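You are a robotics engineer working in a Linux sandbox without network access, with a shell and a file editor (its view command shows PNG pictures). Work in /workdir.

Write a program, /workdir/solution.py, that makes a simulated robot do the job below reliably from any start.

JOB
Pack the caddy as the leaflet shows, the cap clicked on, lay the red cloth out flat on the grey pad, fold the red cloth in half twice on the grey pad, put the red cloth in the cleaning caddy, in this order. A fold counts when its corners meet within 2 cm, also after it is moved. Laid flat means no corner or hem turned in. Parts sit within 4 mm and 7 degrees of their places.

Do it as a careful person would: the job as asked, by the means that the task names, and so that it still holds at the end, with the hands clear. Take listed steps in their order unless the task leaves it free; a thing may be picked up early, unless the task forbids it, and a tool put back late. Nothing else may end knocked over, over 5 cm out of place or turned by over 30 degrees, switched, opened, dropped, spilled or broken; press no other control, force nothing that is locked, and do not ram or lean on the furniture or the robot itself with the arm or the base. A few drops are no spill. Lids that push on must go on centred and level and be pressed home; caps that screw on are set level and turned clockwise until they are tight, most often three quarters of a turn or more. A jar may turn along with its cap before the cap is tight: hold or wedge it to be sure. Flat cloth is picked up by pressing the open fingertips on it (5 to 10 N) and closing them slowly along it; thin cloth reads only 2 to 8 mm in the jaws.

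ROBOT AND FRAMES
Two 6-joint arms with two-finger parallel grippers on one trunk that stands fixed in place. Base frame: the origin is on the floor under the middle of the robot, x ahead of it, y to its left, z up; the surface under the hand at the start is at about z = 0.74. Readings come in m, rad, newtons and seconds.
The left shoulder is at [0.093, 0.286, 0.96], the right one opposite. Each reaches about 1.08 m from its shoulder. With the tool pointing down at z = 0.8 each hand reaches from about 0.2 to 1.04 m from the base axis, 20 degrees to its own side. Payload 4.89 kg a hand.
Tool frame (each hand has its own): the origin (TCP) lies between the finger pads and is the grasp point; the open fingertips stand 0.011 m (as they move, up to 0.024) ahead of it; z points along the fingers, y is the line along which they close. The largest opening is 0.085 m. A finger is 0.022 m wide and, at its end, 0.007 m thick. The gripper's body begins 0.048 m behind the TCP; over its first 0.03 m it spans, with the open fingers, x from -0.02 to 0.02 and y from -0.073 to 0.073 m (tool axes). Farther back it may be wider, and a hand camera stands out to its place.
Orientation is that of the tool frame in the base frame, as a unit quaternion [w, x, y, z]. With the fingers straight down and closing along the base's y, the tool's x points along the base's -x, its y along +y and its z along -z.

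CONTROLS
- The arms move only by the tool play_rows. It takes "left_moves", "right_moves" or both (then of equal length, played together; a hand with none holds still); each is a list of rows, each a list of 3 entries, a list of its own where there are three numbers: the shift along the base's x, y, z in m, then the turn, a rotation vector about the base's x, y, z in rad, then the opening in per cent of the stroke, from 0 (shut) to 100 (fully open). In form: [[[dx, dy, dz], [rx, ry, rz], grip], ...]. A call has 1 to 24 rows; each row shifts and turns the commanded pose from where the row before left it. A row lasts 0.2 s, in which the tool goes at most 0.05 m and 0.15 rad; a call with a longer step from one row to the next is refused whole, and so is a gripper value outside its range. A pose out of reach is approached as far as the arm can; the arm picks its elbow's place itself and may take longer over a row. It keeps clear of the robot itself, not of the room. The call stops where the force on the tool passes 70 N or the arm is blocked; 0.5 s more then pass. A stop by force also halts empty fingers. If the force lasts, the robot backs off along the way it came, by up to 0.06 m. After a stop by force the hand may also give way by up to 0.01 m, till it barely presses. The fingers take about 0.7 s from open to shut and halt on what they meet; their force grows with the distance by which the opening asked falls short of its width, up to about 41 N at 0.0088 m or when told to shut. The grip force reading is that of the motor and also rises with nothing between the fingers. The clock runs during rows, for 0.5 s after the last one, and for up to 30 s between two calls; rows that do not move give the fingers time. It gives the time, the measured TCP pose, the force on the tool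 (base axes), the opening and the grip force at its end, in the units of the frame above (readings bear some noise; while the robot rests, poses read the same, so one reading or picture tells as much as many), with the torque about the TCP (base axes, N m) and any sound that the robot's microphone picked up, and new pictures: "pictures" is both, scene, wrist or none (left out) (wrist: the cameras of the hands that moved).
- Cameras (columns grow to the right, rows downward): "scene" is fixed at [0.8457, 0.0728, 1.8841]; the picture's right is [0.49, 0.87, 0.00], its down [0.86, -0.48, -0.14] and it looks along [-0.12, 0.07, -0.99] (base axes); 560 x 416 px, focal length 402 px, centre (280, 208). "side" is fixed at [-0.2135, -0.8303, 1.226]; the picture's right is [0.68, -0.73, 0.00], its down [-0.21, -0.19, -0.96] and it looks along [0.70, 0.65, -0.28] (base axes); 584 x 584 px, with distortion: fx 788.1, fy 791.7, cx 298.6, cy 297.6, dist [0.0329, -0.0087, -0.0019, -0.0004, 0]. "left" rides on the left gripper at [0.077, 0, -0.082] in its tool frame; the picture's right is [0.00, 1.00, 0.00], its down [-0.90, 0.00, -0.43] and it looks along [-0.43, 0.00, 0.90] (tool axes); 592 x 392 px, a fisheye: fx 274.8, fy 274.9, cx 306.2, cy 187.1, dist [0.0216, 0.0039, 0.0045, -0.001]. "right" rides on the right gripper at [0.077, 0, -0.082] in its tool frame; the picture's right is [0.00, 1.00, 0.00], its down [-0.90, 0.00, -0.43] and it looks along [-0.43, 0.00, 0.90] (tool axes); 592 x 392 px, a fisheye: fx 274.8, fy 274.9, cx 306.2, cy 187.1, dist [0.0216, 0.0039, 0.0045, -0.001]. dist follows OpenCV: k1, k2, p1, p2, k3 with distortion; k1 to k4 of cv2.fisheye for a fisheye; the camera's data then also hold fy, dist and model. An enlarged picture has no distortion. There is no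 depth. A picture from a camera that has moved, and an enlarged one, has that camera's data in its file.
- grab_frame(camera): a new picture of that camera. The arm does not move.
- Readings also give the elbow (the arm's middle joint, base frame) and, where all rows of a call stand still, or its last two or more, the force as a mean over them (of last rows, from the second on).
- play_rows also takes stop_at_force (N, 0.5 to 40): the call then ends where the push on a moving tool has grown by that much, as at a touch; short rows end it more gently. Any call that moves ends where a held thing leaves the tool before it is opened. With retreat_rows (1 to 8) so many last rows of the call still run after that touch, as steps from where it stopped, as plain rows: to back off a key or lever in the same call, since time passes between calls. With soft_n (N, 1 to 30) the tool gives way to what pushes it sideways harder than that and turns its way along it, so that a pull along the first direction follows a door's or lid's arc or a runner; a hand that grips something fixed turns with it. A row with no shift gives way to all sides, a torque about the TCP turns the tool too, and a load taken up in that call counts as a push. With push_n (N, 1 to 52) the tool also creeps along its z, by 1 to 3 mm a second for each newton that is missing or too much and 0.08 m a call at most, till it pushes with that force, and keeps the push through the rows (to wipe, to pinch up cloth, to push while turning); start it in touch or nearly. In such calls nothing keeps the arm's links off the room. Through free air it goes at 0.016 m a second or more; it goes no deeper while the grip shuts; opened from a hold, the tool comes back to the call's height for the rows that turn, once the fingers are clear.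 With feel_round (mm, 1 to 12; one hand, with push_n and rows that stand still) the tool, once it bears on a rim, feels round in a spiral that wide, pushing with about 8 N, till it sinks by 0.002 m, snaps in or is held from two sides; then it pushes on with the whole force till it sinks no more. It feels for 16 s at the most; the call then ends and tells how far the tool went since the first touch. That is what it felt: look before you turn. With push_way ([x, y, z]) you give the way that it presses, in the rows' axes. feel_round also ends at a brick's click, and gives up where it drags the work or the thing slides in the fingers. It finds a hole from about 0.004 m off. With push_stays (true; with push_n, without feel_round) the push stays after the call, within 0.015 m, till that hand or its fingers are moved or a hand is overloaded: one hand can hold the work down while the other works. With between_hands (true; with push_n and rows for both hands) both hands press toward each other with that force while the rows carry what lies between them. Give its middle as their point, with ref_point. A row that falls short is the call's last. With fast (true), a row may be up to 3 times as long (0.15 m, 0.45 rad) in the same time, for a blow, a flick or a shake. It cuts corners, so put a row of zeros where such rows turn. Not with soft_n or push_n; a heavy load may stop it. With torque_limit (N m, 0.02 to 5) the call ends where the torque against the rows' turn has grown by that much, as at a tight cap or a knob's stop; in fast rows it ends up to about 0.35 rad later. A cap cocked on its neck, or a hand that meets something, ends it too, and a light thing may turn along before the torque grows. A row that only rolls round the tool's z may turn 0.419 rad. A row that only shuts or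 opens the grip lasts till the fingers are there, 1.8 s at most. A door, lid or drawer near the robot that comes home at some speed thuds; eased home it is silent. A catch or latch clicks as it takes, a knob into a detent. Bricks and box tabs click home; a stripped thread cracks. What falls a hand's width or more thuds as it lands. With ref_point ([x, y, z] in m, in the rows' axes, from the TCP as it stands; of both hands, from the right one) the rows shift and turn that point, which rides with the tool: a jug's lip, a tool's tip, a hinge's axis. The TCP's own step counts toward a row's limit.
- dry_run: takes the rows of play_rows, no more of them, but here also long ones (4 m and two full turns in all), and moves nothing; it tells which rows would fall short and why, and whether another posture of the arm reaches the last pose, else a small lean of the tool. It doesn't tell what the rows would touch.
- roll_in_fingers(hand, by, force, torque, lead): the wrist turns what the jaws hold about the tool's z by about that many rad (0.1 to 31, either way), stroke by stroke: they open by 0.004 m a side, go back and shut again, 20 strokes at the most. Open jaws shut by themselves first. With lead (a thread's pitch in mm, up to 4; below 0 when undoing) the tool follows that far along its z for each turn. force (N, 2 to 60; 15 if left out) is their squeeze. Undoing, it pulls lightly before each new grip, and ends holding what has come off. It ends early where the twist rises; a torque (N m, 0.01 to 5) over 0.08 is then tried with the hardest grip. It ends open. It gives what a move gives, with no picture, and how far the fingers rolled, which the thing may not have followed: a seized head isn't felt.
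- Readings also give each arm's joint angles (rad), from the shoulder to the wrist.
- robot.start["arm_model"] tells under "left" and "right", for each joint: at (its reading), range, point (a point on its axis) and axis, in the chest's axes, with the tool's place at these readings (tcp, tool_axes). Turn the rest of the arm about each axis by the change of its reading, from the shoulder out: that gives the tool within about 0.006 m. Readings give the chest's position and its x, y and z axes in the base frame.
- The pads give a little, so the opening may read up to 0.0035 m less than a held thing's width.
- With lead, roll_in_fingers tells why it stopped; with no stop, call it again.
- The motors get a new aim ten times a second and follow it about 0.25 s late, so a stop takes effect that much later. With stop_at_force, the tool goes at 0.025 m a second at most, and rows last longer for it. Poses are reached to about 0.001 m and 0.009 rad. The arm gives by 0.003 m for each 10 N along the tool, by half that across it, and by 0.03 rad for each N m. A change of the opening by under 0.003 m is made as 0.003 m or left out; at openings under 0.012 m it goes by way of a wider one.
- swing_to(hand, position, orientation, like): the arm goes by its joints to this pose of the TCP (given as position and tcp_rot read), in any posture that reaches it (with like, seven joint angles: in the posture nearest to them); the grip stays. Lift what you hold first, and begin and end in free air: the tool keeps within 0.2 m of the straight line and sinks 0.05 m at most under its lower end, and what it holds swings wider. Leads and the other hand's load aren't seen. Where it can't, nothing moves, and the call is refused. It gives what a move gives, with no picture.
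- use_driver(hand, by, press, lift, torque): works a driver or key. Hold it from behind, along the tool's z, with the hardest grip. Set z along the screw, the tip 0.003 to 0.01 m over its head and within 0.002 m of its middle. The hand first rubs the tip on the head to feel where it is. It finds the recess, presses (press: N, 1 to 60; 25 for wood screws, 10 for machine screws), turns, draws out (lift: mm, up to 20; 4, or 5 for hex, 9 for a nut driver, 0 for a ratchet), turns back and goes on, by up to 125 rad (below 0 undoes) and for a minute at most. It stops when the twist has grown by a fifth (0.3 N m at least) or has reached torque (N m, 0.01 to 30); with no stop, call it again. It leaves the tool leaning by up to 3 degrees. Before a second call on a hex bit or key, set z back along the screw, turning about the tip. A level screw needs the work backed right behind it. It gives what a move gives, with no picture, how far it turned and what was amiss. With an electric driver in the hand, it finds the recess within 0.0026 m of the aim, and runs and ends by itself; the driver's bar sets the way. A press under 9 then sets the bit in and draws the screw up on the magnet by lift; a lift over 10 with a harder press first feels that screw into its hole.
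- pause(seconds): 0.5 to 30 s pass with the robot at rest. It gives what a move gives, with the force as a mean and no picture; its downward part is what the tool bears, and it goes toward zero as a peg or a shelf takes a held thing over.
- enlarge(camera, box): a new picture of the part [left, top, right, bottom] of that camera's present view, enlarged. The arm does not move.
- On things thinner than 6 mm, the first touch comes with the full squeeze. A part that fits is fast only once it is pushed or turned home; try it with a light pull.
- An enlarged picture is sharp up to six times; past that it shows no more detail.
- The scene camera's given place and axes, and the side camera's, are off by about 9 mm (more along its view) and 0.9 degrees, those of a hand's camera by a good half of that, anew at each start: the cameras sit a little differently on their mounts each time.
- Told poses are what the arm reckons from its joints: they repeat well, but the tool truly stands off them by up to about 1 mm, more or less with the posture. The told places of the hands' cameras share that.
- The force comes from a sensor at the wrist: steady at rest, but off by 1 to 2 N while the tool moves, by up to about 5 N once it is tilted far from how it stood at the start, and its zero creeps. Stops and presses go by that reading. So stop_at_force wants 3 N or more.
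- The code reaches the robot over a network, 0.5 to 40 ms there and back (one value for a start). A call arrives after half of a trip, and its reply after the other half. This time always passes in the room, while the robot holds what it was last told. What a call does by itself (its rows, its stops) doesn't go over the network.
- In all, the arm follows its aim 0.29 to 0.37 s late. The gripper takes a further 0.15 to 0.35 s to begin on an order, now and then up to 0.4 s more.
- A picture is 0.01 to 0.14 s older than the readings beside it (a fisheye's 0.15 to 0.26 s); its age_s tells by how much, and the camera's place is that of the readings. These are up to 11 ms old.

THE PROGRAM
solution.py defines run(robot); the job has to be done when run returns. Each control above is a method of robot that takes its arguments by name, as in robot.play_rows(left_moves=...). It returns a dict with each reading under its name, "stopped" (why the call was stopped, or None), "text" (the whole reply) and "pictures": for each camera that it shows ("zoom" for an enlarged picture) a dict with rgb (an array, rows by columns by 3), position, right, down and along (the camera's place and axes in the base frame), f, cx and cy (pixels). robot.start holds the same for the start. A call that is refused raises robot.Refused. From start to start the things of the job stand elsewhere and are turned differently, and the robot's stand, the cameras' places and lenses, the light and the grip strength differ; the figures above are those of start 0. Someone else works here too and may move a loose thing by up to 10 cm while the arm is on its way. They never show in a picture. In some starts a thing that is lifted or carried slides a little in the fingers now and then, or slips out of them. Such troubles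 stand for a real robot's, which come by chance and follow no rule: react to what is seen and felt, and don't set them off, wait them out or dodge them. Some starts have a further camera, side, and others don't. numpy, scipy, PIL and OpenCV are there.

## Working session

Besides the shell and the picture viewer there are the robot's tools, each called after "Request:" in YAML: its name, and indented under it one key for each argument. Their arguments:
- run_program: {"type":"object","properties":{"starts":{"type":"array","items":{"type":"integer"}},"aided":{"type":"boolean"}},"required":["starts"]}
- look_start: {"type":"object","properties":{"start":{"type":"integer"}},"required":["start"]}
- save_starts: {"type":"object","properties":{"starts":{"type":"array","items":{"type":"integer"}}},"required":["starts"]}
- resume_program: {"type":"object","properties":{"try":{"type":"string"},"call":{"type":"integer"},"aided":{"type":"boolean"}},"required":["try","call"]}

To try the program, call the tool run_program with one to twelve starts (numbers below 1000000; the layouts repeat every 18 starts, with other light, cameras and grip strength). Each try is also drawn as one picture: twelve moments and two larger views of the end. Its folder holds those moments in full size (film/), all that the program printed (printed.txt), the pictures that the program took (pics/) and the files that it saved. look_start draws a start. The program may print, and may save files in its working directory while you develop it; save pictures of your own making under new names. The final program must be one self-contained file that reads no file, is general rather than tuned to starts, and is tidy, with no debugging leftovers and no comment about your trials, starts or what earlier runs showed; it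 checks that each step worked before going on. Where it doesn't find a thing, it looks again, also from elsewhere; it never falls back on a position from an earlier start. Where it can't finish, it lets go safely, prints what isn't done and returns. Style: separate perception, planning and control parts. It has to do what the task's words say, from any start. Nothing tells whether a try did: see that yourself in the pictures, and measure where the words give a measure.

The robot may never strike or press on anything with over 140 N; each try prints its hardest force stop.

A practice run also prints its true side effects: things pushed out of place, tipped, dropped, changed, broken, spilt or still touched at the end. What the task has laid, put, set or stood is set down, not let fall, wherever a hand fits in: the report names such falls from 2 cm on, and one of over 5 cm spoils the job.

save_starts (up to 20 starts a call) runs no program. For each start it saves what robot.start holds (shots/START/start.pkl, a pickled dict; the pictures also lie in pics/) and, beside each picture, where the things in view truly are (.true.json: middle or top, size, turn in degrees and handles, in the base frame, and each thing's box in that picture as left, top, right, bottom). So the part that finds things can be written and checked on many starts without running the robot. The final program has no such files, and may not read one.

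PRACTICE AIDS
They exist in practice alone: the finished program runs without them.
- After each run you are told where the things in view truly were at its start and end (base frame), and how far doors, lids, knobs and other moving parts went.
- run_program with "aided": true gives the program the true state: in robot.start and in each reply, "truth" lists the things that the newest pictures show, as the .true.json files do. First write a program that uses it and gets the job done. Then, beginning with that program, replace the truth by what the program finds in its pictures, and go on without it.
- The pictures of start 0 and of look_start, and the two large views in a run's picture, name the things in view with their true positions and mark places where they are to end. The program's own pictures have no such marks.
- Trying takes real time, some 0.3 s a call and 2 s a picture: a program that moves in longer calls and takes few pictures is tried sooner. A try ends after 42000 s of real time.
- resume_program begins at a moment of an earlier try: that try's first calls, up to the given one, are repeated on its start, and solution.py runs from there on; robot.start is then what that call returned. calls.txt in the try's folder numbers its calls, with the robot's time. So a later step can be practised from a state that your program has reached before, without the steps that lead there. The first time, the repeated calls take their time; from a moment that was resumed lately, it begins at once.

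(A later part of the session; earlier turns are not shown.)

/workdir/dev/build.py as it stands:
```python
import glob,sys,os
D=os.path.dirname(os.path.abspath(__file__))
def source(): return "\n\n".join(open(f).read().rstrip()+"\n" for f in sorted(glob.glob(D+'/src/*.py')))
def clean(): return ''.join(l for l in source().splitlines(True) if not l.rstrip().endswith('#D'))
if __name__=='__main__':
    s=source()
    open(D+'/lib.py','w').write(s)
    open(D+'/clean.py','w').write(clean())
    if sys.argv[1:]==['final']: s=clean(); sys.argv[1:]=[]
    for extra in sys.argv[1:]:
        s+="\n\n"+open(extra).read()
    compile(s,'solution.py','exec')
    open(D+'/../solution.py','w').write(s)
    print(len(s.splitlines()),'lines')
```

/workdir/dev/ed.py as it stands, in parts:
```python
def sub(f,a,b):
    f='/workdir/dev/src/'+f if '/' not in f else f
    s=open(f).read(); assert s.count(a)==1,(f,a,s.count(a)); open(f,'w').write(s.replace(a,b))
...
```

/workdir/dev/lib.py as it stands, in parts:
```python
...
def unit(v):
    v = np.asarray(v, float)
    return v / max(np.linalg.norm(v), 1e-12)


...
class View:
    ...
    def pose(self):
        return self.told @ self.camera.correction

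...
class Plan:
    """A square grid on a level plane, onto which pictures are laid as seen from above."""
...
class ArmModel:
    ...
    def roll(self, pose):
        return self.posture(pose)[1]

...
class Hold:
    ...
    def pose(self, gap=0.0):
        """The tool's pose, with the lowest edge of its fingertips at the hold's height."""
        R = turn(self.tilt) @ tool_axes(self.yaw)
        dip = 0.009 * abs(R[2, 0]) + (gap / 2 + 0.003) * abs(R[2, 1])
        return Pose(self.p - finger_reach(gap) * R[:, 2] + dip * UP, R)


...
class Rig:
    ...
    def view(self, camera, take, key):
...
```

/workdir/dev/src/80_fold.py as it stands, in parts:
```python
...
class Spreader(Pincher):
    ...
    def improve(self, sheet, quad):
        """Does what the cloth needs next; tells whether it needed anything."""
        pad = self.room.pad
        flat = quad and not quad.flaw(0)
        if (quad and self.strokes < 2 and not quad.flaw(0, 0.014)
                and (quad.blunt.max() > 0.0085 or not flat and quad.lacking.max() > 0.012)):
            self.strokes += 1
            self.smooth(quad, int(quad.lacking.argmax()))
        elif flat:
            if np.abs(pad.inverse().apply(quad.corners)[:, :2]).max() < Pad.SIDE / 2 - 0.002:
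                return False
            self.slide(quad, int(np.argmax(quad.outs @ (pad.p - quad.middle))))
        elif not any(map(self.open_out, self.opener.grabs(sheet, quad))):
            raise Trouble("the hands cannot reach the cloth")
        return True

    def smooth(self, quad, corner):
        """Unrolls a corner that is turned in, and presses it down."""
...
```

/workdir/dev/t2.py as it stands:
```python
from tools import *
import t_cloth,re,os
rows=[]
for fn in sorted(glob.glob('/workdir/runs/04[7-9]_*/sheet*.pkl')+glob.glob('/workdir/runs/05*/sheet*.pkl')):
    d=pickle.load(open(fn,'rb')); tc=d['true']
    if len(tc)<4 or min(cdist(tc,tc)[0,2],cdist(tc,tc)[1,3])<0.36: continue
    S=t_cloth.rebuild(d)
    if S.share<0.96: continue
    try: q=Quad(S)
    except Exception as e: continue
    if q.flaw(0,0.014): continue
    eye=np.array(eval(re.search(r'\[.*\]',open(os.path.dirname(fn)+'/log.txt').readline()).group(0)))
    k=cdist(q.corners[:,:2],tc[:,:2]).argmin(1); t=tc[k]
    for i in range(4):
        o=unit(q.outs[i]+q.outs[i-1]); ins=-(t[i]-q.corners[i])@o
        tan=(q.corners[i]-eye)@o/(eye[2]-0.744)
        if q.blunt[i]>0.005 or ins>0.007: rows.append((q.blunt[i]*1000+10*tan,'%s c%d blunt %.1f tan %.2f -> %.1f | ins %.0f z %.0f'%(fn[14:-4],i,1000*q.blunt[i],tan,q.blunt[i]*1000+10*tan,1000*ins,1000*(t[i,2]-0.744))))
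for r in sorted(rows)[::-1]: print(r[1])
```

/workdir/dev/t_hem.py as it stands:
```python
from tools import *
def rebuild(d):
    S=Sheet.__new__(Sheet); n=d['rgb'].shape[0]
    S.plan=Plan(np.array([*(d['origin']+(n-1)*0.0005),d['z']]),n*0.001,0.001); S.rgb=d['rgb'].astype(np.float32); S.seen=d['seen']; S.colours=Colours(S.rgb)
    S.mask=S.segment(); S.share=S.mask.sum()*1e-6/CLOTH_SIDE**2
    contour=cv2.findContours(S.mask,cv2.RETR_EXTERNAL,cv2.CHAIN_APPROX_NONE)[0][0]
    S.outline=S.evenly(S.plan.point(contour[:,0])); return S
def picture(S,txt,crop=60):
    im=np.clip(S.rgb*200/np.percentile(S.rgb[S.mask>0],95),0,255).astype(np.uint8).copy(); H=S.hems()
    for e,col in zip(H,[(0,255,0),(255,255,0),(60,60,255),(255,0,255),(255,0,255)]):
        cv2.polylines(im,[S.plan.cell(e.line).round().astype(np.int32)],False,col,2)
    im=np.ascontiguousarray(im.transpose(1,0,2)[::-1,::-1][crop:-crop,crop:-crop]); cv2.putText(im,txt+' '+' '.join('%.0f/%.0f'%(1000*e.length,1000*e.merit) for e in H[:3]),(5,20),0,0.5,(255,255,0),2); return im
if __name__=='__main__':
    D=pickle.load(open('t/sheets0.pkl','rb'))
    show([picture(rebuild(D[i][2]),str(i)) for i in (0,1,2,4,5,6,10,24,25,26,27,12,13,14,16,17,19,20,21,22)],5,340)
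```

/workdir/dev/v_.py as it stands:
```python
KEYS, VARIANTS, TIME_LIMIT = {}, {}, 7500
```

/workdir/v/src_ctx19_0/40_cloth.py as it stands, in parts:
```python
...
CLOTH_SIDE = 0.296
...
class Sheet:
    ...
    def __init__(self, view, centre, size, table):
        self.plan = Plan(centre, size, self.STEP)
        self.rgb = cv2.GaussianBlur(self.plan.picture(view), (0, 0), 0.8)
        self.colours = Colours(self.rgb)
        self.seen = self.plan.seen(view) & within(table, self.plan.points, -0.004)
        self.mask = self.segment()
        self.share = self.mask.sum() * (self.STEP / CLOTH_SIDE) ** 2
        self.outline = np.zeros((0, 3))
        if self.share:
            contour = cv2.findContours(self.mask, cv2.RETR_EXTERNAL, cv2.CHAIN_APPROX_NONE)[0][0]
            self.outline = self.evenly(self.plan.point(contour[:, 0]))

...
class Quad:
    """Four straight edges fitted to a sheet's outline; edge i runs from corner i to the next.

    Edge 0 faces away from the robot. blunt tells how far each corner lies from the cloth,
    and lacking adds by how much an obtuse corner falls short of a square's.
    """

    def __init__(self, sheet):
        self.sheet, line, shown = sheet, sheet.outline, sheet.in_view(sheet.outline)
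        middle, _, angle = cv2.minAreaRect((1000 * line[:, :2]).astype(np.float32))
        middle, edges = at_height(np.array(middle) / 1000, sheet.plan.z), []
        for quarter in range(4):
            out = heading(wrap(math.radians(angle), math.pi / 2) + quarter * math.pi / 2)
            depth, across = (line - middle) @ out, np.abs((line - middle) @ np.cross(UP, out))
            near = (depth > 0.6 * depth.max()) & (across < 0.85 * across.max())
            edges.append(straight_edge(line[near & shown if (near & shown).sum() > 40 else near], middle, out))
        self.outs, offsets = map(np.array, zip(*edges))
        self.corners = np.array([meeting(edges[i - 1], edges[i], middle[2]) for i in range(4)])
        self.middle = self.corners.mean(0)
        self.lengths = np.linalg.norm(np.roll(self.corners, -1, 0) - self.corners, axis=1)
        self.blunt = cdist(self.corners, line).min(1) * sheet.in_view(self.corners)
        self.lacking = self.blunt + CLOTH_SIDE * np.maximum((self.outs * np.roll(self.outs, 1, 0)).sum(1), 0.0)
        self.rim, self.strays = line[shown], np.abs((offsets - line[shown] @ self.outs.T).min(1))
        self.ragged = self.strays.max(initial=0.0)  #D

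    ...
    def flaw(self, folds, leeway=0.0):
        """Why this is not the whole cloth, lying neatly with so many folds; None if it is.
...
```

```bash
cd /workdir/dev; cat t_cloth.py | head -40; cat ed.py; sed -n 1,60p src/10_geom.py; python3 t2.py | head -50
```

```text
from t_hem import *
import time,lib
D=None
def moved(S,shift):
    S=copy.copy(S); S.plan=copy.copy(S.plan); S.plan.origin=S.plan.origin+shift[:2]; S.outline=S.outline+at_height(shift,0); return S
class Q:
    def __init__(s,m,a,b,yaw=0):
        R=turn(UP*yaw); s.corners=m+np.array([[a,-b,0],[a,b,0],[-a,b,0],[-a,-b,0]])@R.T/2; s.outs=[R@heading(i*math.pi/2) for i in range(4)]; s.middle=m; s.lengths=np.array([b,a,b,a])
    def midpoint(s,e): return (s.corners[e]+s.corners[(e+1)%4])/2
def desc(c): return 'NONE' if c is None else 'cost %.1f %s %s'%(c.cost,'FLIP'*getattr(c,'flip',0),c.way[:2].round())+' '.join('%s %.2f>%.2f d%.0f'%(h[0],np.linalg.norm(x.tilt),np.linalg.norm(c.end[h].tilt),1000*x.draw) for h,x in c.start.items())
def setup(s):
    st=pickle.load(open(f'/workdir/shots/{s}/start.pkl','rb')); R=FakeRig(st); T={}
    for f in glob.glob(f'/workdir/shots/{s}/pics/*.true.json'):
        for t in json.load(open(f))['things']: T.setdefault(t['name'],{}).update(t)
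    room=Room(); room.pad=Pose(T['grey pad']['top']); room.caddy=Pose(room.pad.p+[-0.01,-0.31,-0.004]); room.packed=set(PARTS); room.outline=np.array([[-1,0,room.pad.p[0]-0.19]])
    room.leaflet=Box(Pose(room.pad.apply([0.2,0,0]),turn([0,0.55,0]))@Pose([0.05,0,0.16]),(0.1,0.46,0.38))
    return R,room,T
if __name__=='__main__':
  SH={i:rebuild(D[i][2]) for i in (0,2,4,10,1,14,22)}
  for s in map(int,sys.argv[1:]):
    R,room,T=setup(s); pl=ClothPlanner(R.arms,room); print(s,room.pad.p)
    for i,S in SH.items():
        m=np.array(T['red cloth']['centre']) if i in (0,2,4,10) else room.pad.p+[0,0.03,0]
        S=moved(S,m-S.outline.mean(0)); t0=time.time()
        for k,g in enumerate(spreading_grabs(S)):
            c=pl.spreading(g)
            if c and i!=22: break
            if i==22 and k<4: print('      hem',g.body.round(),desc(c))
            if i==22 and k==3: break
        print('  sheet',i,'grab',k,'unseen %.2f'%g.unseen,desc(c),'%.1fs'%(time.time()-t0))
    m=room.pad.p+[0,0.01,0.002]
    for tag,q,e in (('f1 side',Q(m,.296,.296),(1,3)),('f2 x',Q(m,.296,.148),(0,2)),('f1 x',Q(m,.296,.296),(0,2)),('f2 side',Q(m,.148,.296),(1,3))):
        t0=time.time(); print('  ',tag,desc(pl.folding(q,e)),'%.1fs'%(time.time()-t0))
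    for sp in range(4): print('   stow',sp,desc(pl.stowing(Q(m,.148,.148),sp)))
def sub(f,a,b):
    f='/workdir/dev/src/'+f if '/' not in f else f
    s=open(f).read(); assert s.count(a)==1,(f,a,s.count(a)); open(f,'w').write(s.replace(a,b))
def between(f,a,b,new):
    f='/workdir/dev/src/'+f if '/' not in f else f
    s=open(f).read(); i=s.index(a); j=s.index(b,i+1) if b else len(s); open(f,'w').write(s[:i]+new+s[j:])
# ======================================================================================
# Geometry
# ======================================================================================

def unit(v):
    v = np.asarray(v, float)
    return v / max(np.linalg.norm(v), 1e-12)


def turn(vector):
    """Rotation matrix of a rotation vector."""
    return cv2.Rodrigues(np.asarray(vector, float))[0]


def turn_between(a, b):
    """Rotation vector, in base axes, that takes orientation a to orientation b."""
    return Rotation.from_matrix(b @ a.T).as_rotvec()


def wrap(angle, period=2 * math.pi):
    return (angle + period / 2) % period - period / 2


def heading(angle):
    return np.array([math.cos(angle), math.sin(angle), 0.0])


def bearing(v):
    return math.atan2(v[1], v[0])


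def at_height(point, z):
    return np.array([point[0], point[1], z], float)


def brick(x, y, z):
    return list(itertools.product(x, y, z))


def tool_axes(yaw=0.0, lean=0.0):
    """Fingers down and closing across the heading yaw, leaning toward it by lean."""
    return turn(UP * yaw) @ turn([0.0, -lean, 0.0]) @ np.diag([-1.0, 1.0, -1.0])


class Pose:
    """A position p and an orientation R."""

    def __init__(self, p, R=None):
        self.p = np.array(p, float)
        self.R = np.eye(3) if R is None else np.array(R, float)

    def __matmul__(self, other):
        return Pose(self.p + self.R @ other.p, self.R @ other.R)

    def inverse(self):
        return Pose(-self.R.T @ self.p, self.R.T)

    def apply(self, points):
        return np.asarray(points, float) @ self.R.T + self.p

048_start58/sheet26 c0 blunt 16.5 tan 0.16 -> 18.1 | ins 26 z 20
047_start43/sheet44 c0 blunt 12.1 tan 0.45 -> 16.6 | ins 18 z 1
047_start43/sheet42 c0 blunt 12.3 tan 0.41 -> 16.4 | ins 18 z 1
047_start43/sheet36 c3 blunt 14.6 tan 0.15 -> 16.1 | ins 17 z 12
047_start43/sheet45 c0 blunt 11.7 tan 0.41 -> 15.8 | ins 18 z 1
047_start43/sheet43 c0 blunt 11.4 tan 0.43 -> 15.7 | ins 18 z 1
047_start43/sheet37 c3 blunt 13.8 tan 0.18 -> 15.6 | ins 15 z 10
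048_start62/sheet11 c0 blunt 8.0 tan 0.50 -> 12.9 | ins 20 z 28
047_start48/sheet20 c1 blunt 10.1 tan 0.24 -> 12.6 | ins 6 z 1
047_start42/sheet46 c3 blunt 12.3 tan -0.06 -> 11.7 | ins 17 z 1
047_start42/sheet45 c3 blunt 12.2 tan -0.06 -> 11.6 | ins 17 z 1
048_start56/sheet29 c2 blunt 9.5 tan 0.19 -> 11.5 | ins 9 z 9
048_start56/sheet28 c2 blunt 9.3 tan 0.19 -> 11.3 | ins 10 z 9
047_start48/sheet40 c2 blunt 11.6 tan -0.06 -> 11.0 | ins 11 z 17
048_start58/sheet32 c0 blunt 9.2 tan 0.17 -> 10.9 | ins 14 z 19
047_start42/sheet44 c3 blunt 11.3 tan -0.06 -> 10.6 | ins 13 z 1
047_start47/sheet25 c0 blunt 5.5 tan 0.48 -> 10.4 | ins 2 z 1
048_start58/sheet33 c0 blunt 8.7 tan 0.16 -> 10.3 | ins 13 z 19
047_start48/sheet20 c0 blunt 5.7 tan 0.45 -> 10.2 | ins 6 z 2
048_start58/sheet38 c3 blunt 7.8 tan 0.21 -> 9.8 | ins 13 z 1
048_start56/sheet38 c2 blunt 7.6 tan 0.19 -> 9.6 | ins 7 z 7
048_start56/sheet37 c2 blunt 7.6 tan 0.19 -> 9.5 | ins 8 z 11
048_start56/sheet42 c2 blunt 7.6 tan 0.18 -> 9.5 | ins 7 z 9
047_start40/sheet45 c0 blunt 7.9 tan 0.16 -> 9.4 | ins 3 z 1
048_start57/sheet11 c1 blunt 6.0 tan 0.34 -> 9.4 | ins 7 z 2
047_start41/sheet20 c0 blunt 7.3 tan 0.21 -> 9.4 | ins 5 z 1
047_start48/sheet41 c2 blunt 9.8 tan -0.05 -> 9.3 | ins 8 z 17
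047_start48/sheet28 c3 blunt 7.5 tan 0.15 -> 9.0 | ins 8 z 1
048_start56/sheet28 c1 blunt 4.2 tan 0.48 -> 9.0 | ins 9 z 12
047_start48/sheet32 c3 blunt 6.9 tan 0.15 -> 8.4 | ins 8 z 1
047_start43/sheet11 c1 blunt 6.0 tan 0.24 -> 8.4 | ins 6 z 1
047_start48/sheet43 c2 blunt 9.0 tan -0.06 -> 8.4 | ins 7 z 17
047_start46/sheet36 c0 blunt 5.7 tan 0.27 -> 8.4 | ins 4 z 1
048_start58/sheet33 c2 blunt 6.1 tan 0.21 -> 8.2 | ins 3 z 1
047_start48/sheet28 c0 blunt 3.8 tan 0.44 -> 8.2 | ins 14 z 15
047_start48/sheet42 c1 blunt 5.7 tan 0.25 -> 8.2 | ins 4 z 1
048_start54/sheet26 c3 blunt 10.0 tan -0.18 -> 8.2 | ins 8 z 12
048_start54/sheet11 c2 blunt 7.2 tan 0.09 -> 8.1 | ins 8 z 11
048_start58/sheet26 c3 blunt 6.0 tan 0.21 -> 8.1 | ins 6 z 1
048_start58/sheet32 c2 blunt 5.9 tan 0.22 -> 8.0 | ins 3 z 1
047_start48/sheet32 c0 blunt 3.5 tan 0.44 -> 8.0 | ins 14 z 15
048_start58/sheet39 c1 blunt 5.8 tan 0.21 -> 7.9 | ins 6 z 12
047_start41/sheet20 c2 blunt 5.8 tan 0.20 -> 7.8 | ins 7 z 3
047_start48/sheet43 c1 blunt 5.2 tan 0.25 -> 7.8 | ins 4 z 1
047_start48/sheet41 c1 blunt 5.1 tan 0.25 -> 7.6 | ins 4 z 1
048_start56/sheet37 c0 blunt 5.4 tan 0.21 -> 7.5 | ins 3 z 1
048_start58/sheet26 c2 blunt 5.3 tan 0.22 -> 7.5 | ins 2 z 1
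047_start40/sheet26 c3 blunt 5.9 tan 0.16 -> 7.4 | ins 5 z 1
048_start56/sheet29 c0 blunt 5.3 tan 0.20 -> 7.3 | ins 3 z 1
048_start56/sheet38 c0 blunt 5.3 tan 0.20 -> 7.3 | ins 4 z 1
```

```bash
cd /workdir/dev; cat fake2.py; cat dbg.py; cat mk.py; cat var.py
```

```text
"""dry test of folds and stow on the layouts"""
import sys
args=sys.argv[1:]; sys.argv=sys.argv[:1]
from fake import *
import math,traceback
def Q(m,a,b,yaw=0):
    q=t_cloth.Q(m,a,b,yaw); S=s.Sheet.__new__(s.Sheet); c=q.corners; S.outline=np.vstack([np.linspace(c[i],c[(i+1)%4],100) for i in range(4)]); S.depth=lambda p: np.ones(len(p)); S.share=a*b/.296**2; q.blunt=np.zeros(4); q.lacking=np.full(4,0.014); q.sheet=S; S.quad=q; S.end=lambda c,o,w: s.Pose(c,s.turn(s.UP*s.bearing(w))); q.flaw=lambda *f:None; return q
s.Quad=lambda sh:sh.quad; s.tipshot=lambda *a:0; s.inspected=lambda *a:0
for n in map(int,args):
    R,room,T=t_cloth.setup(n); r2=s.Room(); r2.pad=s.Pose(room.pad.p); r2.caddy=s.Pose(room.caddy.p); r2.packed=set(s.PARTS); r2.leaflet=room.leaflet; r2.outline=np.array([[-1,0,room.pad.p[0]-0.19]]); r2.brink=0.19
    bot=Bot(pickle.load(open(f'/workdir/shots/{n}/start.pkl','rb'))); rig=s.Rig(bot,r2); rig.move(s.PARKING); s.Survey(rig,r2).touch_brink(); r2.brink=0.19
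    queue=[]
    class Sv:
        track_caddy=staticmethod(lambda b: None)
        cloth_round=staticmethod(lambda *a: queue.pop(0).sheet)
        @staticmethod
        def cloth(): rig.park(); return queue.pop(0).sheet
    f=s.Folder(rig,r2,Sv); f.planner=s.ClothPlanner(rig.arms,r2)
    keeper=s.HANDS[int(r2.pad.p[1]<-0.02)]; sd=s.SIDES[keeper]; t0=bot.r['time_s']
    try:
        flat=Q(r2.pad.p+[0,0,.002],.296,.296)
        for c in range(4):
            try: f.smooth(flat,c)
            except s.Trouble as x: print('  smooth',c,x)
            rig.park()
        for e in range(4):
            try: f.slide(Q(r2.pad.p+[0,0,.002]-0.04*flat.outs[e],.296,.296),e)
            except s.Trouble as x: print('  slide',e,x)
            rig.park()
        t0=bot.r['time_s']
        way=s.heading(sd*s.SKEW); side=sd*np.cross(s.UP,way); corner=r2.pad.apply([-0.19-s.OVERHANG,sd*0.132,0.002])
        m=corner+0.074*way-0.148*side; half=Q(m,.148,.296,s.bearing(way))
        queue[:]=[half,half,Q(m-0.074*side,.148,.148,s.bearing(way)),Q(s.at_height([r2.pad.p[0]-0.19+0.055,m[1]-0.07*sd],0.746),.14,.148,0.02),Q(r2.caddy.apply(s.Caddy.TRAY_MIDDLE),.148,.148)]
        quad,k,spine=f.fold_once(flat)
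        quad=f.fold_again(quad,k,spine)
        f.stow(quad,-sd); rig.park()
        print(n,r2.pad.p.round(3),keeper,'ok %.0f s'%(bot.r['time_s']-t0))
    except s.Trouble as e:
        print(n,r2.pad.p.round(3),keeper,'TROUBLE',e,[(x.name,x.line[:60]) for x in traceback.extract_tb(e.__traceback__)][1:4])
import pickle, time, traceback
np.set_printoptions(precision=4, suppress=True, linewidth=170)
T0 = time.time(); TRUE = {}; NPIC = [0]; LASTPIC = [0]
def log(*a):
    with open('log.txt', 'a') as f: print(*a, file=f)
def keep(name, obj): pickle.dump(obj, open(name + '.pkl', 'wb'))
def note(reply):
    for t in reply.get('truth', []) or []:
        TRUE[t['name'], 'centre' in t] = t
def truth(name, centre=True): return TRUE.get((name, centre))
def pictured(rig, cam, reply):
    note(reply); NPIC[0] += 1; LASTPIC[0] = next(iter(reply["pictures"].values()))
LIMIT = [700]
def played(rig, paths, count, options):
    r = rig.reading
    if time.time() - T0 > LIMIT[0]: raise RuntimeError('time limit')
    extra = [l[:170] for l in r['text'].split('\n') if l.strip() and not l.startswith(('left_', 'right_', 'chest', 'time_s', 'left joints', 'right joints', 'stopped', 'truth'))]
    log('    t%.1f' % r['time_s'], count, {k: v for k, v in options.items() if k != 'push_way'} or '', *['%s %s gap %.1f gf %.0f F %s' % (h[0], rig.pose(h).p, 1000 * rig.gap(h), r[h + '_grip_force'], rig.force(h).round(1)) for h in paths], 'STOP ' + r['stopped'][:130] if r['stopped'] else '', extra or '')
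def off(rig, part, pose):
    t = truth(part.name)
    if not t: return ''
    return 'err %s tilt %.1f/%s' % (((pose.p - t['centre']) * 1000).round(1), math.degrees(math.acos(min(1, abs(pose.R[2, 2])))), t.get('tilt'))
def caddy_off(rig, pose):
    t = truth('cleaning caddy')
    if not t: return ''
    return 'err %s yaw %.1f/%s' % (((pose.raised(0.021).p - t['centre']) * 1000).round(1), math.degrees(bearing(pose.R[:, 0])), t.get('yaw'))
def told(s):
    r = s.room
    log('overview caddy', caddy_off(s.rig, r.caddy), 'heap', r.heap and (r.heap.pose.p, r.heap.half), *['\n    %s %s' % (p.name, off(s.rig, p, q)) for p, q in r.loose.items()])
def where(rig, hand, part, tag):
    ld = rig.loads[hand]
    log('  at', tag, 'seat off', ((rig.pose(hand) @ ld[1]).p - rig.room.seat(part).p) * 1000 if ld else (rig.pose(hand).p - rig.room.seat(part).p) * 1000, 'T', rig.reading[hand + '_ft_torque'])
def checkpoint(rig, name):
    r = rig.room
    keep('cp_' + name, dict(cams={n: (c.correction.p, c.correction.R, c.gains) for n, c in rig.cameras.items()}, pad=(r.pad.p, r.pad.R), outline=r.outline, brink=r.brink, **({'caddy': (r.caddy.p, r.caddy.R)} if r.caddy else {}), packed=[p.name for p in r.packed], t=rig.reading['time_s']))
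    log('CHECKPOINT', name, 't', rig.reading['time_s'], 'pics', NPIC[0], 'real', round(time.time() - T0))
def resumed(robot, cp):
    """rig for a resumed run; cp is a checkpoint pickle"""
    d = pickle.load(open(cp, 'rb'))
    robot.start['pictures'] = {}
    for n in HANDS + ('scene',):
        r = robot.grab_frame(camera=n); note(r); robot.start['pictures'][n] = r['pictures'][n]
    room = Room(); rig = Rig(robot, room); survey = Survey(rig, room)
    for n, (p, R, g) in d['cams'].items():
        rig.cameras[n].correction = Pose(p, R); rig.cameras[n].gains = g
    room.pad = Pose(*d['pad']); room.packed = {p for p in PARTS if p.name in d['packed']}
    scene = View(rig.cameras['scene'], robot.start['pictures']['scene'], np.vstack([rig.balls(h) for h in HANDS]))
    room.outline = d.get('outline', None)
    if room.outline is None: room.outline = spot_table(scene, room.pad)
    room.brink = d.get('brink', 0.192)
    room.leaflet = spot_leaflet(scene, room.pad); room.caddy = Pose(*d['caddy']) if 'caddy' in d else Caddy.spot(scene, room.table)
    for h in HANDS:
        if rig.gap(h) < 0.008: rig.asked[h] = 0.0
    return room, rig, survey
NSHEET = [0]
def true_corners(rig):
    t = truth('red cloth')
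    return (np.array(t['own_corners']), t['lies_open']) if t and 'own_corners' in t else (np.zeros((0, 3)), 0)
def sheet_seen(rig, S, tag=''):
    tc, opened = true_corners(rig); NSHEET[0] += 1
    im = np.clip(S.rgb * 200 / np.percentile(S.rgb[S.mask > 0], 95), 0, 255).astype(np.uint8).copy()
    cv2.polylines(im, [S.plan.cell(S.outline).round().astype(np.int32)], True, (255, 255, 0), 1)
    im = np.ascontiguousarray(im.transpose(1, 0, 2)[::-1, ::-1]); H, W = im.shape[:2]
    def px(p): c = S.plan.cell(p); return (int(W - 1 - c[1]), int(H - 1 - c[0]))
    for e, col in zip(S.hems(), [(0, 255, 0), (255, 160, 0), (60, 60, 255)]): cv2.polylines(im, [np.array([px(p) for p in e.line], np.int32)], False, col, 2)
    keep('sheet%02d' % NSHEET[0], dict(rgb=S.rgb.astype(np.float16), seen=S.seen, origin=S.plan.origin, z=S.plan.z, true=tc))
    for p in tc: cv2.circle(im, px(p), 4, (0, 255, 255), 2)
    cv2.putText(im, '%s %.0f%% true %.0f t%.0f' % (tag, 100 * S.share, 100 * opened if opened <= 1.5 else opened, rig.reading['time_s']), (5, 22), 0, 0.7, (255, 255, 0), 2)
    cv2.imwrite('sheet%02d.png' % NSHEET[0], im[..., ::-1])
    log('SHEET', NSHEET[0], tag, 'area %.3f' % S.share, 'true', opened, (1000 * tc).round().astype(int).tolist(), 'hems', ['%.0f/%.0f' % (1000 * e.length, 1000 * e.merit) for e in S.hems()], 't%.0f' % rig.reading['time_s'], 'real', round(time.time() - T0))
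def side_shot(rig, p, size=0.5):
    try:
        r = rig.robot.grab_frame(camera='side') if 'side' not in SIDE else None
        if r: SIDE['side'] = r['pictures']['side']
        q = SIDE['side']; L = Lens(q); e = told_pose(q); u = L.pixels(e.inverse().apply(p)); h = L.f[0] * size / 2 / np.linalg.norm(p - e.p)
        u = np.clip(u, h, L.size - h); r = rig.robot.enlarge(camera='side', box=[int(v) for v in (*(u - h), *(u + h))]); note(r); return r
    except Exception as ex:
        r = rig.robot.grab_frame(camera='scene'); note(r); return r
SIDE = {}
def tips_vs_corners(rig, hands):
    tc, _ = true_corners(rig); out = []
    for h in hands:
        tip = rig.pose(h) @ Pose([0, 0, 0.024])
        if len(tc):
            k = np.linalg.norm(tc - tip.p, axis=1).argmin(); out.append('%s gap %.1f gf %.0f corner%d in tool %s' % (h[0], 1000 * rig.gap(h), rig.squeeze(h), k, (1000 * tip.inverse().apply(tc[k])).round(0)))
        else: out.append('%s gap %.1f gf %.0f' % (h[0], 1000 * rig.gap(h), rig.squeeze(h)))
    return out
def pinched(rig, holds):
    log('  PINCHED', ['%s gap %.1f gf %.0f' % (h[0], 1000 * rig.gap(h), rig.squeeze(h)) for h in holds])
def planned(f, c):
    log('  PLAN cost %.1f way %s' % (c.cost, c.way.round(1)), 'FLIP' * getattr(c, 'flip', 0), *['%s %s yaw %.2f lean %.2f draw %.0f -> %s swing %.2f lean %.2f' % (h[0], x.p.round(3), x.yaw, np.linalg.norm(x.tilt), 1000 * x.draw, c.end[h].p.round(3), c.end[h].yaw - x.yaw, np.linalg.norm(c.end[h].tilt)) for h, x in c.start.items()])
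    fn = 'sheet%02d.png' % f.shown if hasattr(f, 'shown') else None
    if fn:
        im = cv2.imread(fn); H, W = im.shape[:2]
        def px(p): q = f.sheet.plan.cell(p); return (int(W - 1 - q[1]), int(H - 1 - q[0]))
        for x in c.start.values():
            o = x.opened().p
            for s in (1, -1): cv2.line(im, px(o + s * 0.024 * x.line + 0.011 * heading(x.yaw)), px(o + s * 0.024 * x.line - 0.011 * heading(x.yaw)), (255, 0, 255), 5)
        cv2.imwrite(fn, im)
def hung(rig, span):
    m = (rig.pose('left').p + rig.pose('right').p) / 2; m = m if m[0] > 0.5 else rig.room.pad.p
    r = side_shot(rig, at_height(m, (m[2] + 0.74) / 2), 0.55 if m[2] > 1 else 0.4); NSHEET[0] += 1
    cv2.imwrite('sheet%02d.png' % NSHEET[0], next(iter(r['pictures'].values()))['rgb'][..., ::-1])
    log('  HUNG span %.3f' % span, *tips_vs_corners(rig, HANDS), [rig.force(h).round(1) for h in HANDS])
NTIP = [0]; TIPS = [True]
def tipshot(rig, hands, tag, dz=0.0, size=0.09):
    if not TIPS[0]: return
    for h in hands:
        p = rig.pose(h).apply([0, 0, 0.022]) + dz * UP
        rig.zoom(h, p, size); NTIP[0] += 1
        cv2.imwrite('tip%02d_%03d_%s_%s.png' % (NSHEET[0], NTIP[0], h[0], tag), LASTPIC[0]['rgb'][..., ::-1])
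def keep_shot(tag):
    NTIP[0] += 1; cv2.imwrite('tip%02d_%03d_%s.png' % (NSHEET[0], NTIP[0], tag), LASTPIC[0]['rgb'][..., ::-1])
def corners_now(rig, tag):
    rig.rest(); note(rig.robot.grab_frame(camera='scene')); tc, o = true_corners(rig)
    log('  CORNERS', tag, 't%.0f' % rig.reading['time_s'], o, (tc * 1000).round().astype(int).tolist()); return tc
def quad_seen(f, tag):
    sheet = f.inspect(); q = Quad(sheet); sheet_seen(f.rig, sheet, tag); f.sheet = sheet; f.shown = NSHEET[0]
    log('  QUAD', (q.corners[:, :2] * 1000).round().astype(int).tolist(), 'len', (q.lengths * 1000).round(), 'blunt', (q.blunt * 1000).round(), 'ragged %.0f' % (1000 * q.ragged))
    return q
def balance(rig, h):
    q = rig.pose(h); F = rig.force(h); T = np.array(rig.reading[h + '_ft_torque'])
    return 'F %.1f off %.0f z %.4f' % (F[2], 1000 * (T @ q.R[:, 0]) / -max(F[2], 1), q.apply([0, 0, finger_reach(rig.gap(h))])[2])
def corner_spread(rig):
    tc, o = true_corners(rig); d = cdist(tc, tc)
    return 'pairs 01 %.0f 12 %.0f 23 %.0f 30 %.0f 02 %.0f 13 %.0f' % tuple(1000 * d[a, b] for a, b in ((0, 1), (1, 2), (2, 3), (3, 0), (0, 2), (1, 3)))
def shot(rig, tag, p=None, size=0.3):
    rig.rest(); r = side_shot(rig, rig.room.pad.p + 0.03 * UP if p is None else p, size); NTIP[0] += 1
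    cv2.imwrite('tip%02d_%03d_side_%s.png' % (NSHEET[0], NTIP[0], tag), next(iter(r['pictures'].values()))['rgb'][..., ::-1])
    tc, o = true_corners(rig); log('  SHOT', tag, o, (tc * 1000).round().astype(int).tolist(), truth('red cloth').get('top_z'), ['%s gap %.1f gf %.0f' % (h[0], 1000 * rig.gap(h), rig.squeeze(h)) for h in HANDS])
def inspected(f, sheet):
    sheet_seen(f.rig, sheet); f.sheet = sheet; f.shown = NSHEET[0]
    try:
        q = Quad(sheet)
        log('  QUAD', (q.corners[:, :2] * 1000).round().astype(int).tolist(), 'len', (q.lengths * 1000).round(), 'blunt', (q.blunt * 1000).round(), 'ragged %.0f' % (1000 * q.ragged))
    except Exception as e: log('  QUAD failed', e)
def debug_start(robot):
    import os, re
    note(robot.start); cwd = os.getcwd(); m = re.search(r'start(\d+)', cwd)
    key = np.round(robot.start['pictures']['scene']['position'], 4).tolist()
    n = min(KEYS, key=lambda k: np.linalg.norm(np.array(KEYS[k]) - key)) if KEYS else -1
    LIMIT[0] = TIME_LIMIT
    log('START', n, cwd, key)
KEYS, VARIANTS, TIME_LIMIT = {}, {}, 1300
"""mk.py run cp body.py : build a resumable test"""
import sys,pickle,subprocess
d=open(f'/workdir/runs/{sys.argv[1]}/cp_{sys.argv[2]}.pkl','rb').read()
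body=open(sys.argv[3]).read()
open('/tmp/body.py','w').write('CP=%r\n'%d+'''
def run(robot):
    open('cp.pkl','wb').write(CP)
    try:
        room, rig, survey = resumed(robot, 'cp.pkl'); LIMIT[0] = 1e9
        body(rig, room, survey)
    except Exception:
        log(traceback.format_exc())
'''+body)
subprocess.run(['python3','build.py','dbg.py','/tmp/body.py'])
"""var.py 'python dict of start -> variant' [limit]: writes v_.py"""
import sys,pickle,numpy as np
V=eval(sys.argv[1]); K={n:np.round(pickle.load(open(f'/workdir/shots/{n}/start.pkl','rb'))['pictures']['scene']['position'],4).tolist() for n in V}
open('/workdir/dev/v_.py','w').write('KEYS, VARIANTS, TIME_LIMIT = %r, %r, %s\n'%(K,V,sys.argv[2] if len(sys.argv)>2 else 1300))
```

```bash
cd /workdir/dev; grep -n "def rebuild" -A14 *.py | head -40; python3 - <<'E'
from ed import *
sub('40_cloth.py','''        self.plan = Plan(centre, size, self.STEP)
        self.rgb''','''        self.plan, self.eye = Plan(centre, size, self.STEP), view.pose.p
        self.rgb''')
sub('40_cloth.py','''    Edge 0 faces away from the robot. blunt tells how far each corner lies from the cloth,
    and lacking adds by how much an obtuse corner falls short of a square's.
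''','''    Edge 0 faces away from the robot. blunt tells how far each corner lies from the cloth;
    tucked allows for a corner that curls up, and so seems farther from the camera than it is;
    lacking adds by how much an obtuse corner falls short of a square's.
''')
sub('40_cloth.py','''        self.lacking = self.blunt + CLOTH_SIDE * np.maximum((self.outs * np.roll(self.outs, 1, 0)).sum(1), 0.0)
''','''        slants = [unit(c - self.middle) @ (c - sheet.eye) / (sheet.eye - c)[2] for c in self.corners]
        self.tucked = np.maximum(self.blunt + 0.01 * np.array(slants), 0.0)
        self.lacking = self.tucked + CLOTH_SIDE * np.maximum((self.outs * np.roll(self.outs, 1, 0)).sum(1), 0.0)
''')
sub('80_fold.py','''        if (quad and self.strokes < 2 and not quad.flaw(0, 0.014)
                and (quad.blunt.max() > 0.0085 or not flat and quad.lacking.max() > 0.012)):
            self.strokes += 1
            self.smooth(quad, int(quad.lacking.argmax()))
''','''        if (sheet.share > 0.96 and self.strokes < 2 and not quad.flaw(0, 0.014)
                and (quad.tucked.max() > 0.0099 or not flat and quad.lacking.max() > 0.014)):
            self.strokes += 1
            self.smooth(quad, int(np.argmax(quad.tucked if flat else quad.lacking)))
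''')
E
grep -n "SMOOTH" ../runs/048_*/log.txt | wc -l; grep -n "out of reach" -B6 -A3 ../runs/048_start59/log.txt | cut -c1-260
```

```text
t_hem.py:2:def rebuild(d):
t_hem.py-3-    S=Sheet.__new__(Sheet); n=d['rgb'].shape[0]
t_hem.py-4-    S.plan=Plan(np.array([*(d['origin']+(n-1)*0.0005),d['z']]),n*0.001,0.001); S.rgb=d['rgb'].astype(np.float32); S.seen=d['seen']; S.colours=Colours(S.rgb)
t_hem.py-5-    S.mask=S.segment(); S.share=S.mask.sum()*1e-6/CLOTH_SIDE**2
t_hem.py-6-    contour=cv2.findContours(S.mask,cv2.RETR_EXTERNAL,cv2.CHAIN_APPROX_NONE)[0][0]
t_hem.py-7-    S.outline=S.evenly(S.plan.point(contour[:,0])); return S
t_hem.py-8-def picture(S,txt,crop=60):
t_hem.py-9-    im=np.clip(S.rgb*200/np.percentile(S.rgb[S.mask>0],95),0,255).astype(np.uint8).copy(); H=S.hems()
t_hem.py-10-    for e,col in zip(H,[(0,255,0),(255,255,0),(60,60,255),(255,0,255),(255,0,255)]):
t_hem.py-11-        cv2.polylines(im,[S.plan.cell(e.line).round().astype(np.int32)],False,col,2)
t_hem.py-12-    im=np.ascontiguousarray(im.transpose(1,0,2)[::-1,::-1][crop:-crop,crop:-crop]); cv2.putText(im,txt+' '+' '.join('%.0f/%.0f'%(1000*e.length,1000*e.merit) for e in H[:3]),(5,20),0,0.5,(255,255,0),2); return im
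t_hem.py-13-if __name__=='__main__':
t_hem.py-14-    D=pickle.load(open('t/sheets0.pkl','rb'))
t_hem.py-15-    show([picture(rebuild(D[i][2]),str(i)) for i in (0,1,2,4,5,6,10,24,25,26,27,12,13,14,16,17,19,20,21,22)],5,340)
9
255-  QUAD [[852, -151], [926, 39], [674, 74], [663, -196]] len [205. 255. 270. 194.] blunt [37. 21.  7.  2.] ragged 36
256-  PLAN cost 0.1 way [-1.  0. -0.]  l [0.871 0.016 0.746] yaw 3.00 lean 0.00 draw -0 -> [0.683 0.036 0.746] swing 1.71 lean 0.00 r [0.707 0.039 0.746] yaw -0.10 lean 0.18 draw -1 -> [ 0.684 -0.129  0.746] swing 1.71 lean 0.00
257-    t413.2 32  l [0.7665 0.1381 0.8679] gap 42.4 gf 0 F [-0.7  0.2  0.4]  
258-    t415.5 32  l [0.872  0.0173 0.8076] gap 42.4 gf 0 F [-1.   0.   0.8]  
259-    t419.6 17  r [0.7041 0.0412 0.8071] gap 42.0 gf 0 F [-0.4 -0.6 -0.5]  
260-    t421.6 4 {'stop_at_force': 5.0} l [0.8718 0.0159 0.7737] gap 42.4 gf 0 F [-0.6  0.   1.4]  
261:    t422.8 6 {'push_n': 7.0} l [0.8716 0.016  0.7695] gap 42.4 gf 0 F [-0.2  0.6  0.5]  ["left hand out of reach, approached as far as the arm can: row 3 (row 3: the arm would meet the robot's body; short by 0.0 m and 0.0 rad)"]
262:TROUBLE a pose was out of reach
263-    t423.7 1  l [0.8716 0.016  0.7696] gap 42.4 gf 0 F [-0.3  0.5  0.5]  
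264-    t425.5 6  l [0.8712 0.0157 0.839 ] gap 42.4 gf 0 F [-0.5  0.1  0.6]  
265-    t431.0 33  l [0.5678 0.3634 0.9913] gap 42.4 gf 0 F [-0.4  0.4  0.5]  
--
273-  QUAD [[851, -151], [926, 39], [674, 74], [663, -196]] len [204. 255. 270. 194.] blunt [37. 21.  7.  2.] ragged 36
274-  PLAN cost 0.1 way [-1.  0. -0.]  l [0.871 0.016 0.746] yaw 3.02 lean 0.00 draw -0 -> [0.683 0.036 0.746] swing 1.71 lean 0.00 r [0.706 0.039 0.746] yaw -0.11 lean 0.18 draw -1 -> [ 0.684 -0.13   0.746] swing 1.71 lean 0.00
275-    t447.4 32  l [0.7657 0.1364 0.8683] gap 42.4 gf 0 F [-0.4  0.1  0.9]  
276-    t449.7 32  l [0.8713 0.0159 0.808 ] gap 42.4 gf 0 F [-1.   0.9  0.6]  
277-    t454.6 17  r [0.7044 0.0395 0.8096] gap 42.0 gf 0 F [-0.7 -0.1 -0.4]  
278-    t456.6 4 {'stop_at_force': 5.0} l [0.8722 0.0164 0.7731] gap 42.4 gf 0 F [-0.4  0.   0.2]  
279:    t457.9 6 {'push_n': 7.0} l [0.8721 0.016  0.7676] gap 42.4 gf 0 F [-0.3 -0.2  3.4]  ["left hand out of reach, approached as far as the arm can: row 3 (row 3: the arm would meet the robot's body; short by 0.0 m and 0.0 rad)"]
280:TROUBLE a pose was out of reach
281-    t458.7 1  l [0.8721 0.016  0.7676] gap 42.4 gf 0 F [-0.5  0.1  3.5]  
282-    t460.6 6  l [0.8714 0.0158 0.8356] gap 42.4 gf 0 F [-0.2  0.   0.2]  
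283-    t466.1 33  l [0.5679 0.3631 0.9902] gap 42.4 gf 0 F [0.4 0.3 0.3]  
```

```bash
cd /workdir/dev; sed -i 's/S.mask=S.segment(); S.share/S.eye=d.get("eye",np.array([0.85,0.07,1.88])); S.mask=S.segment(); S.share/' t_hem.py; sed -i "s/origin=S.plan.origin, z=S.plan.z, true=tc))/origin=S.plan.origin, z=S.plan.z, true=tc, eye=S.eye))/" dbg.py; sed -i 's/q.lacking=np.full(4,0.014);/q.lacking=np.full(4,0.014); q.tucked=np.zeros(4);/' fake2.py; python3 var.py '{}' 9000; python3 build.py dbg.py v_.py; time python3 fake2.py 0 1 4 5 7 9 10 11 14 17
```

```text
3384 lines
0 [0.78  0.015 0.744] left ok 112 s
1 [ 0.78  -0.135  0.744] right ok 116 s
4 [0.78  0.015 0.744] left ok 112 s
5 [ 0.83  -0.085  0.744] right ok 116 s
7 [0.78  0.015 0.744] left ok 112 s
9 [ 0.78  -0.035  0.744] right ok 116 s
10 [0.78  0.015 0.744] left ok 112 s
11 [0.78  0.065 0.744] left ok 113 s
14 [0.78  0.065 0.744] left ok 113 s
17 [ 0.83  -0.035  0.744] right ok 116 s
real	0m19.057s
user	0m19.020s
sys	0m0.128s
```

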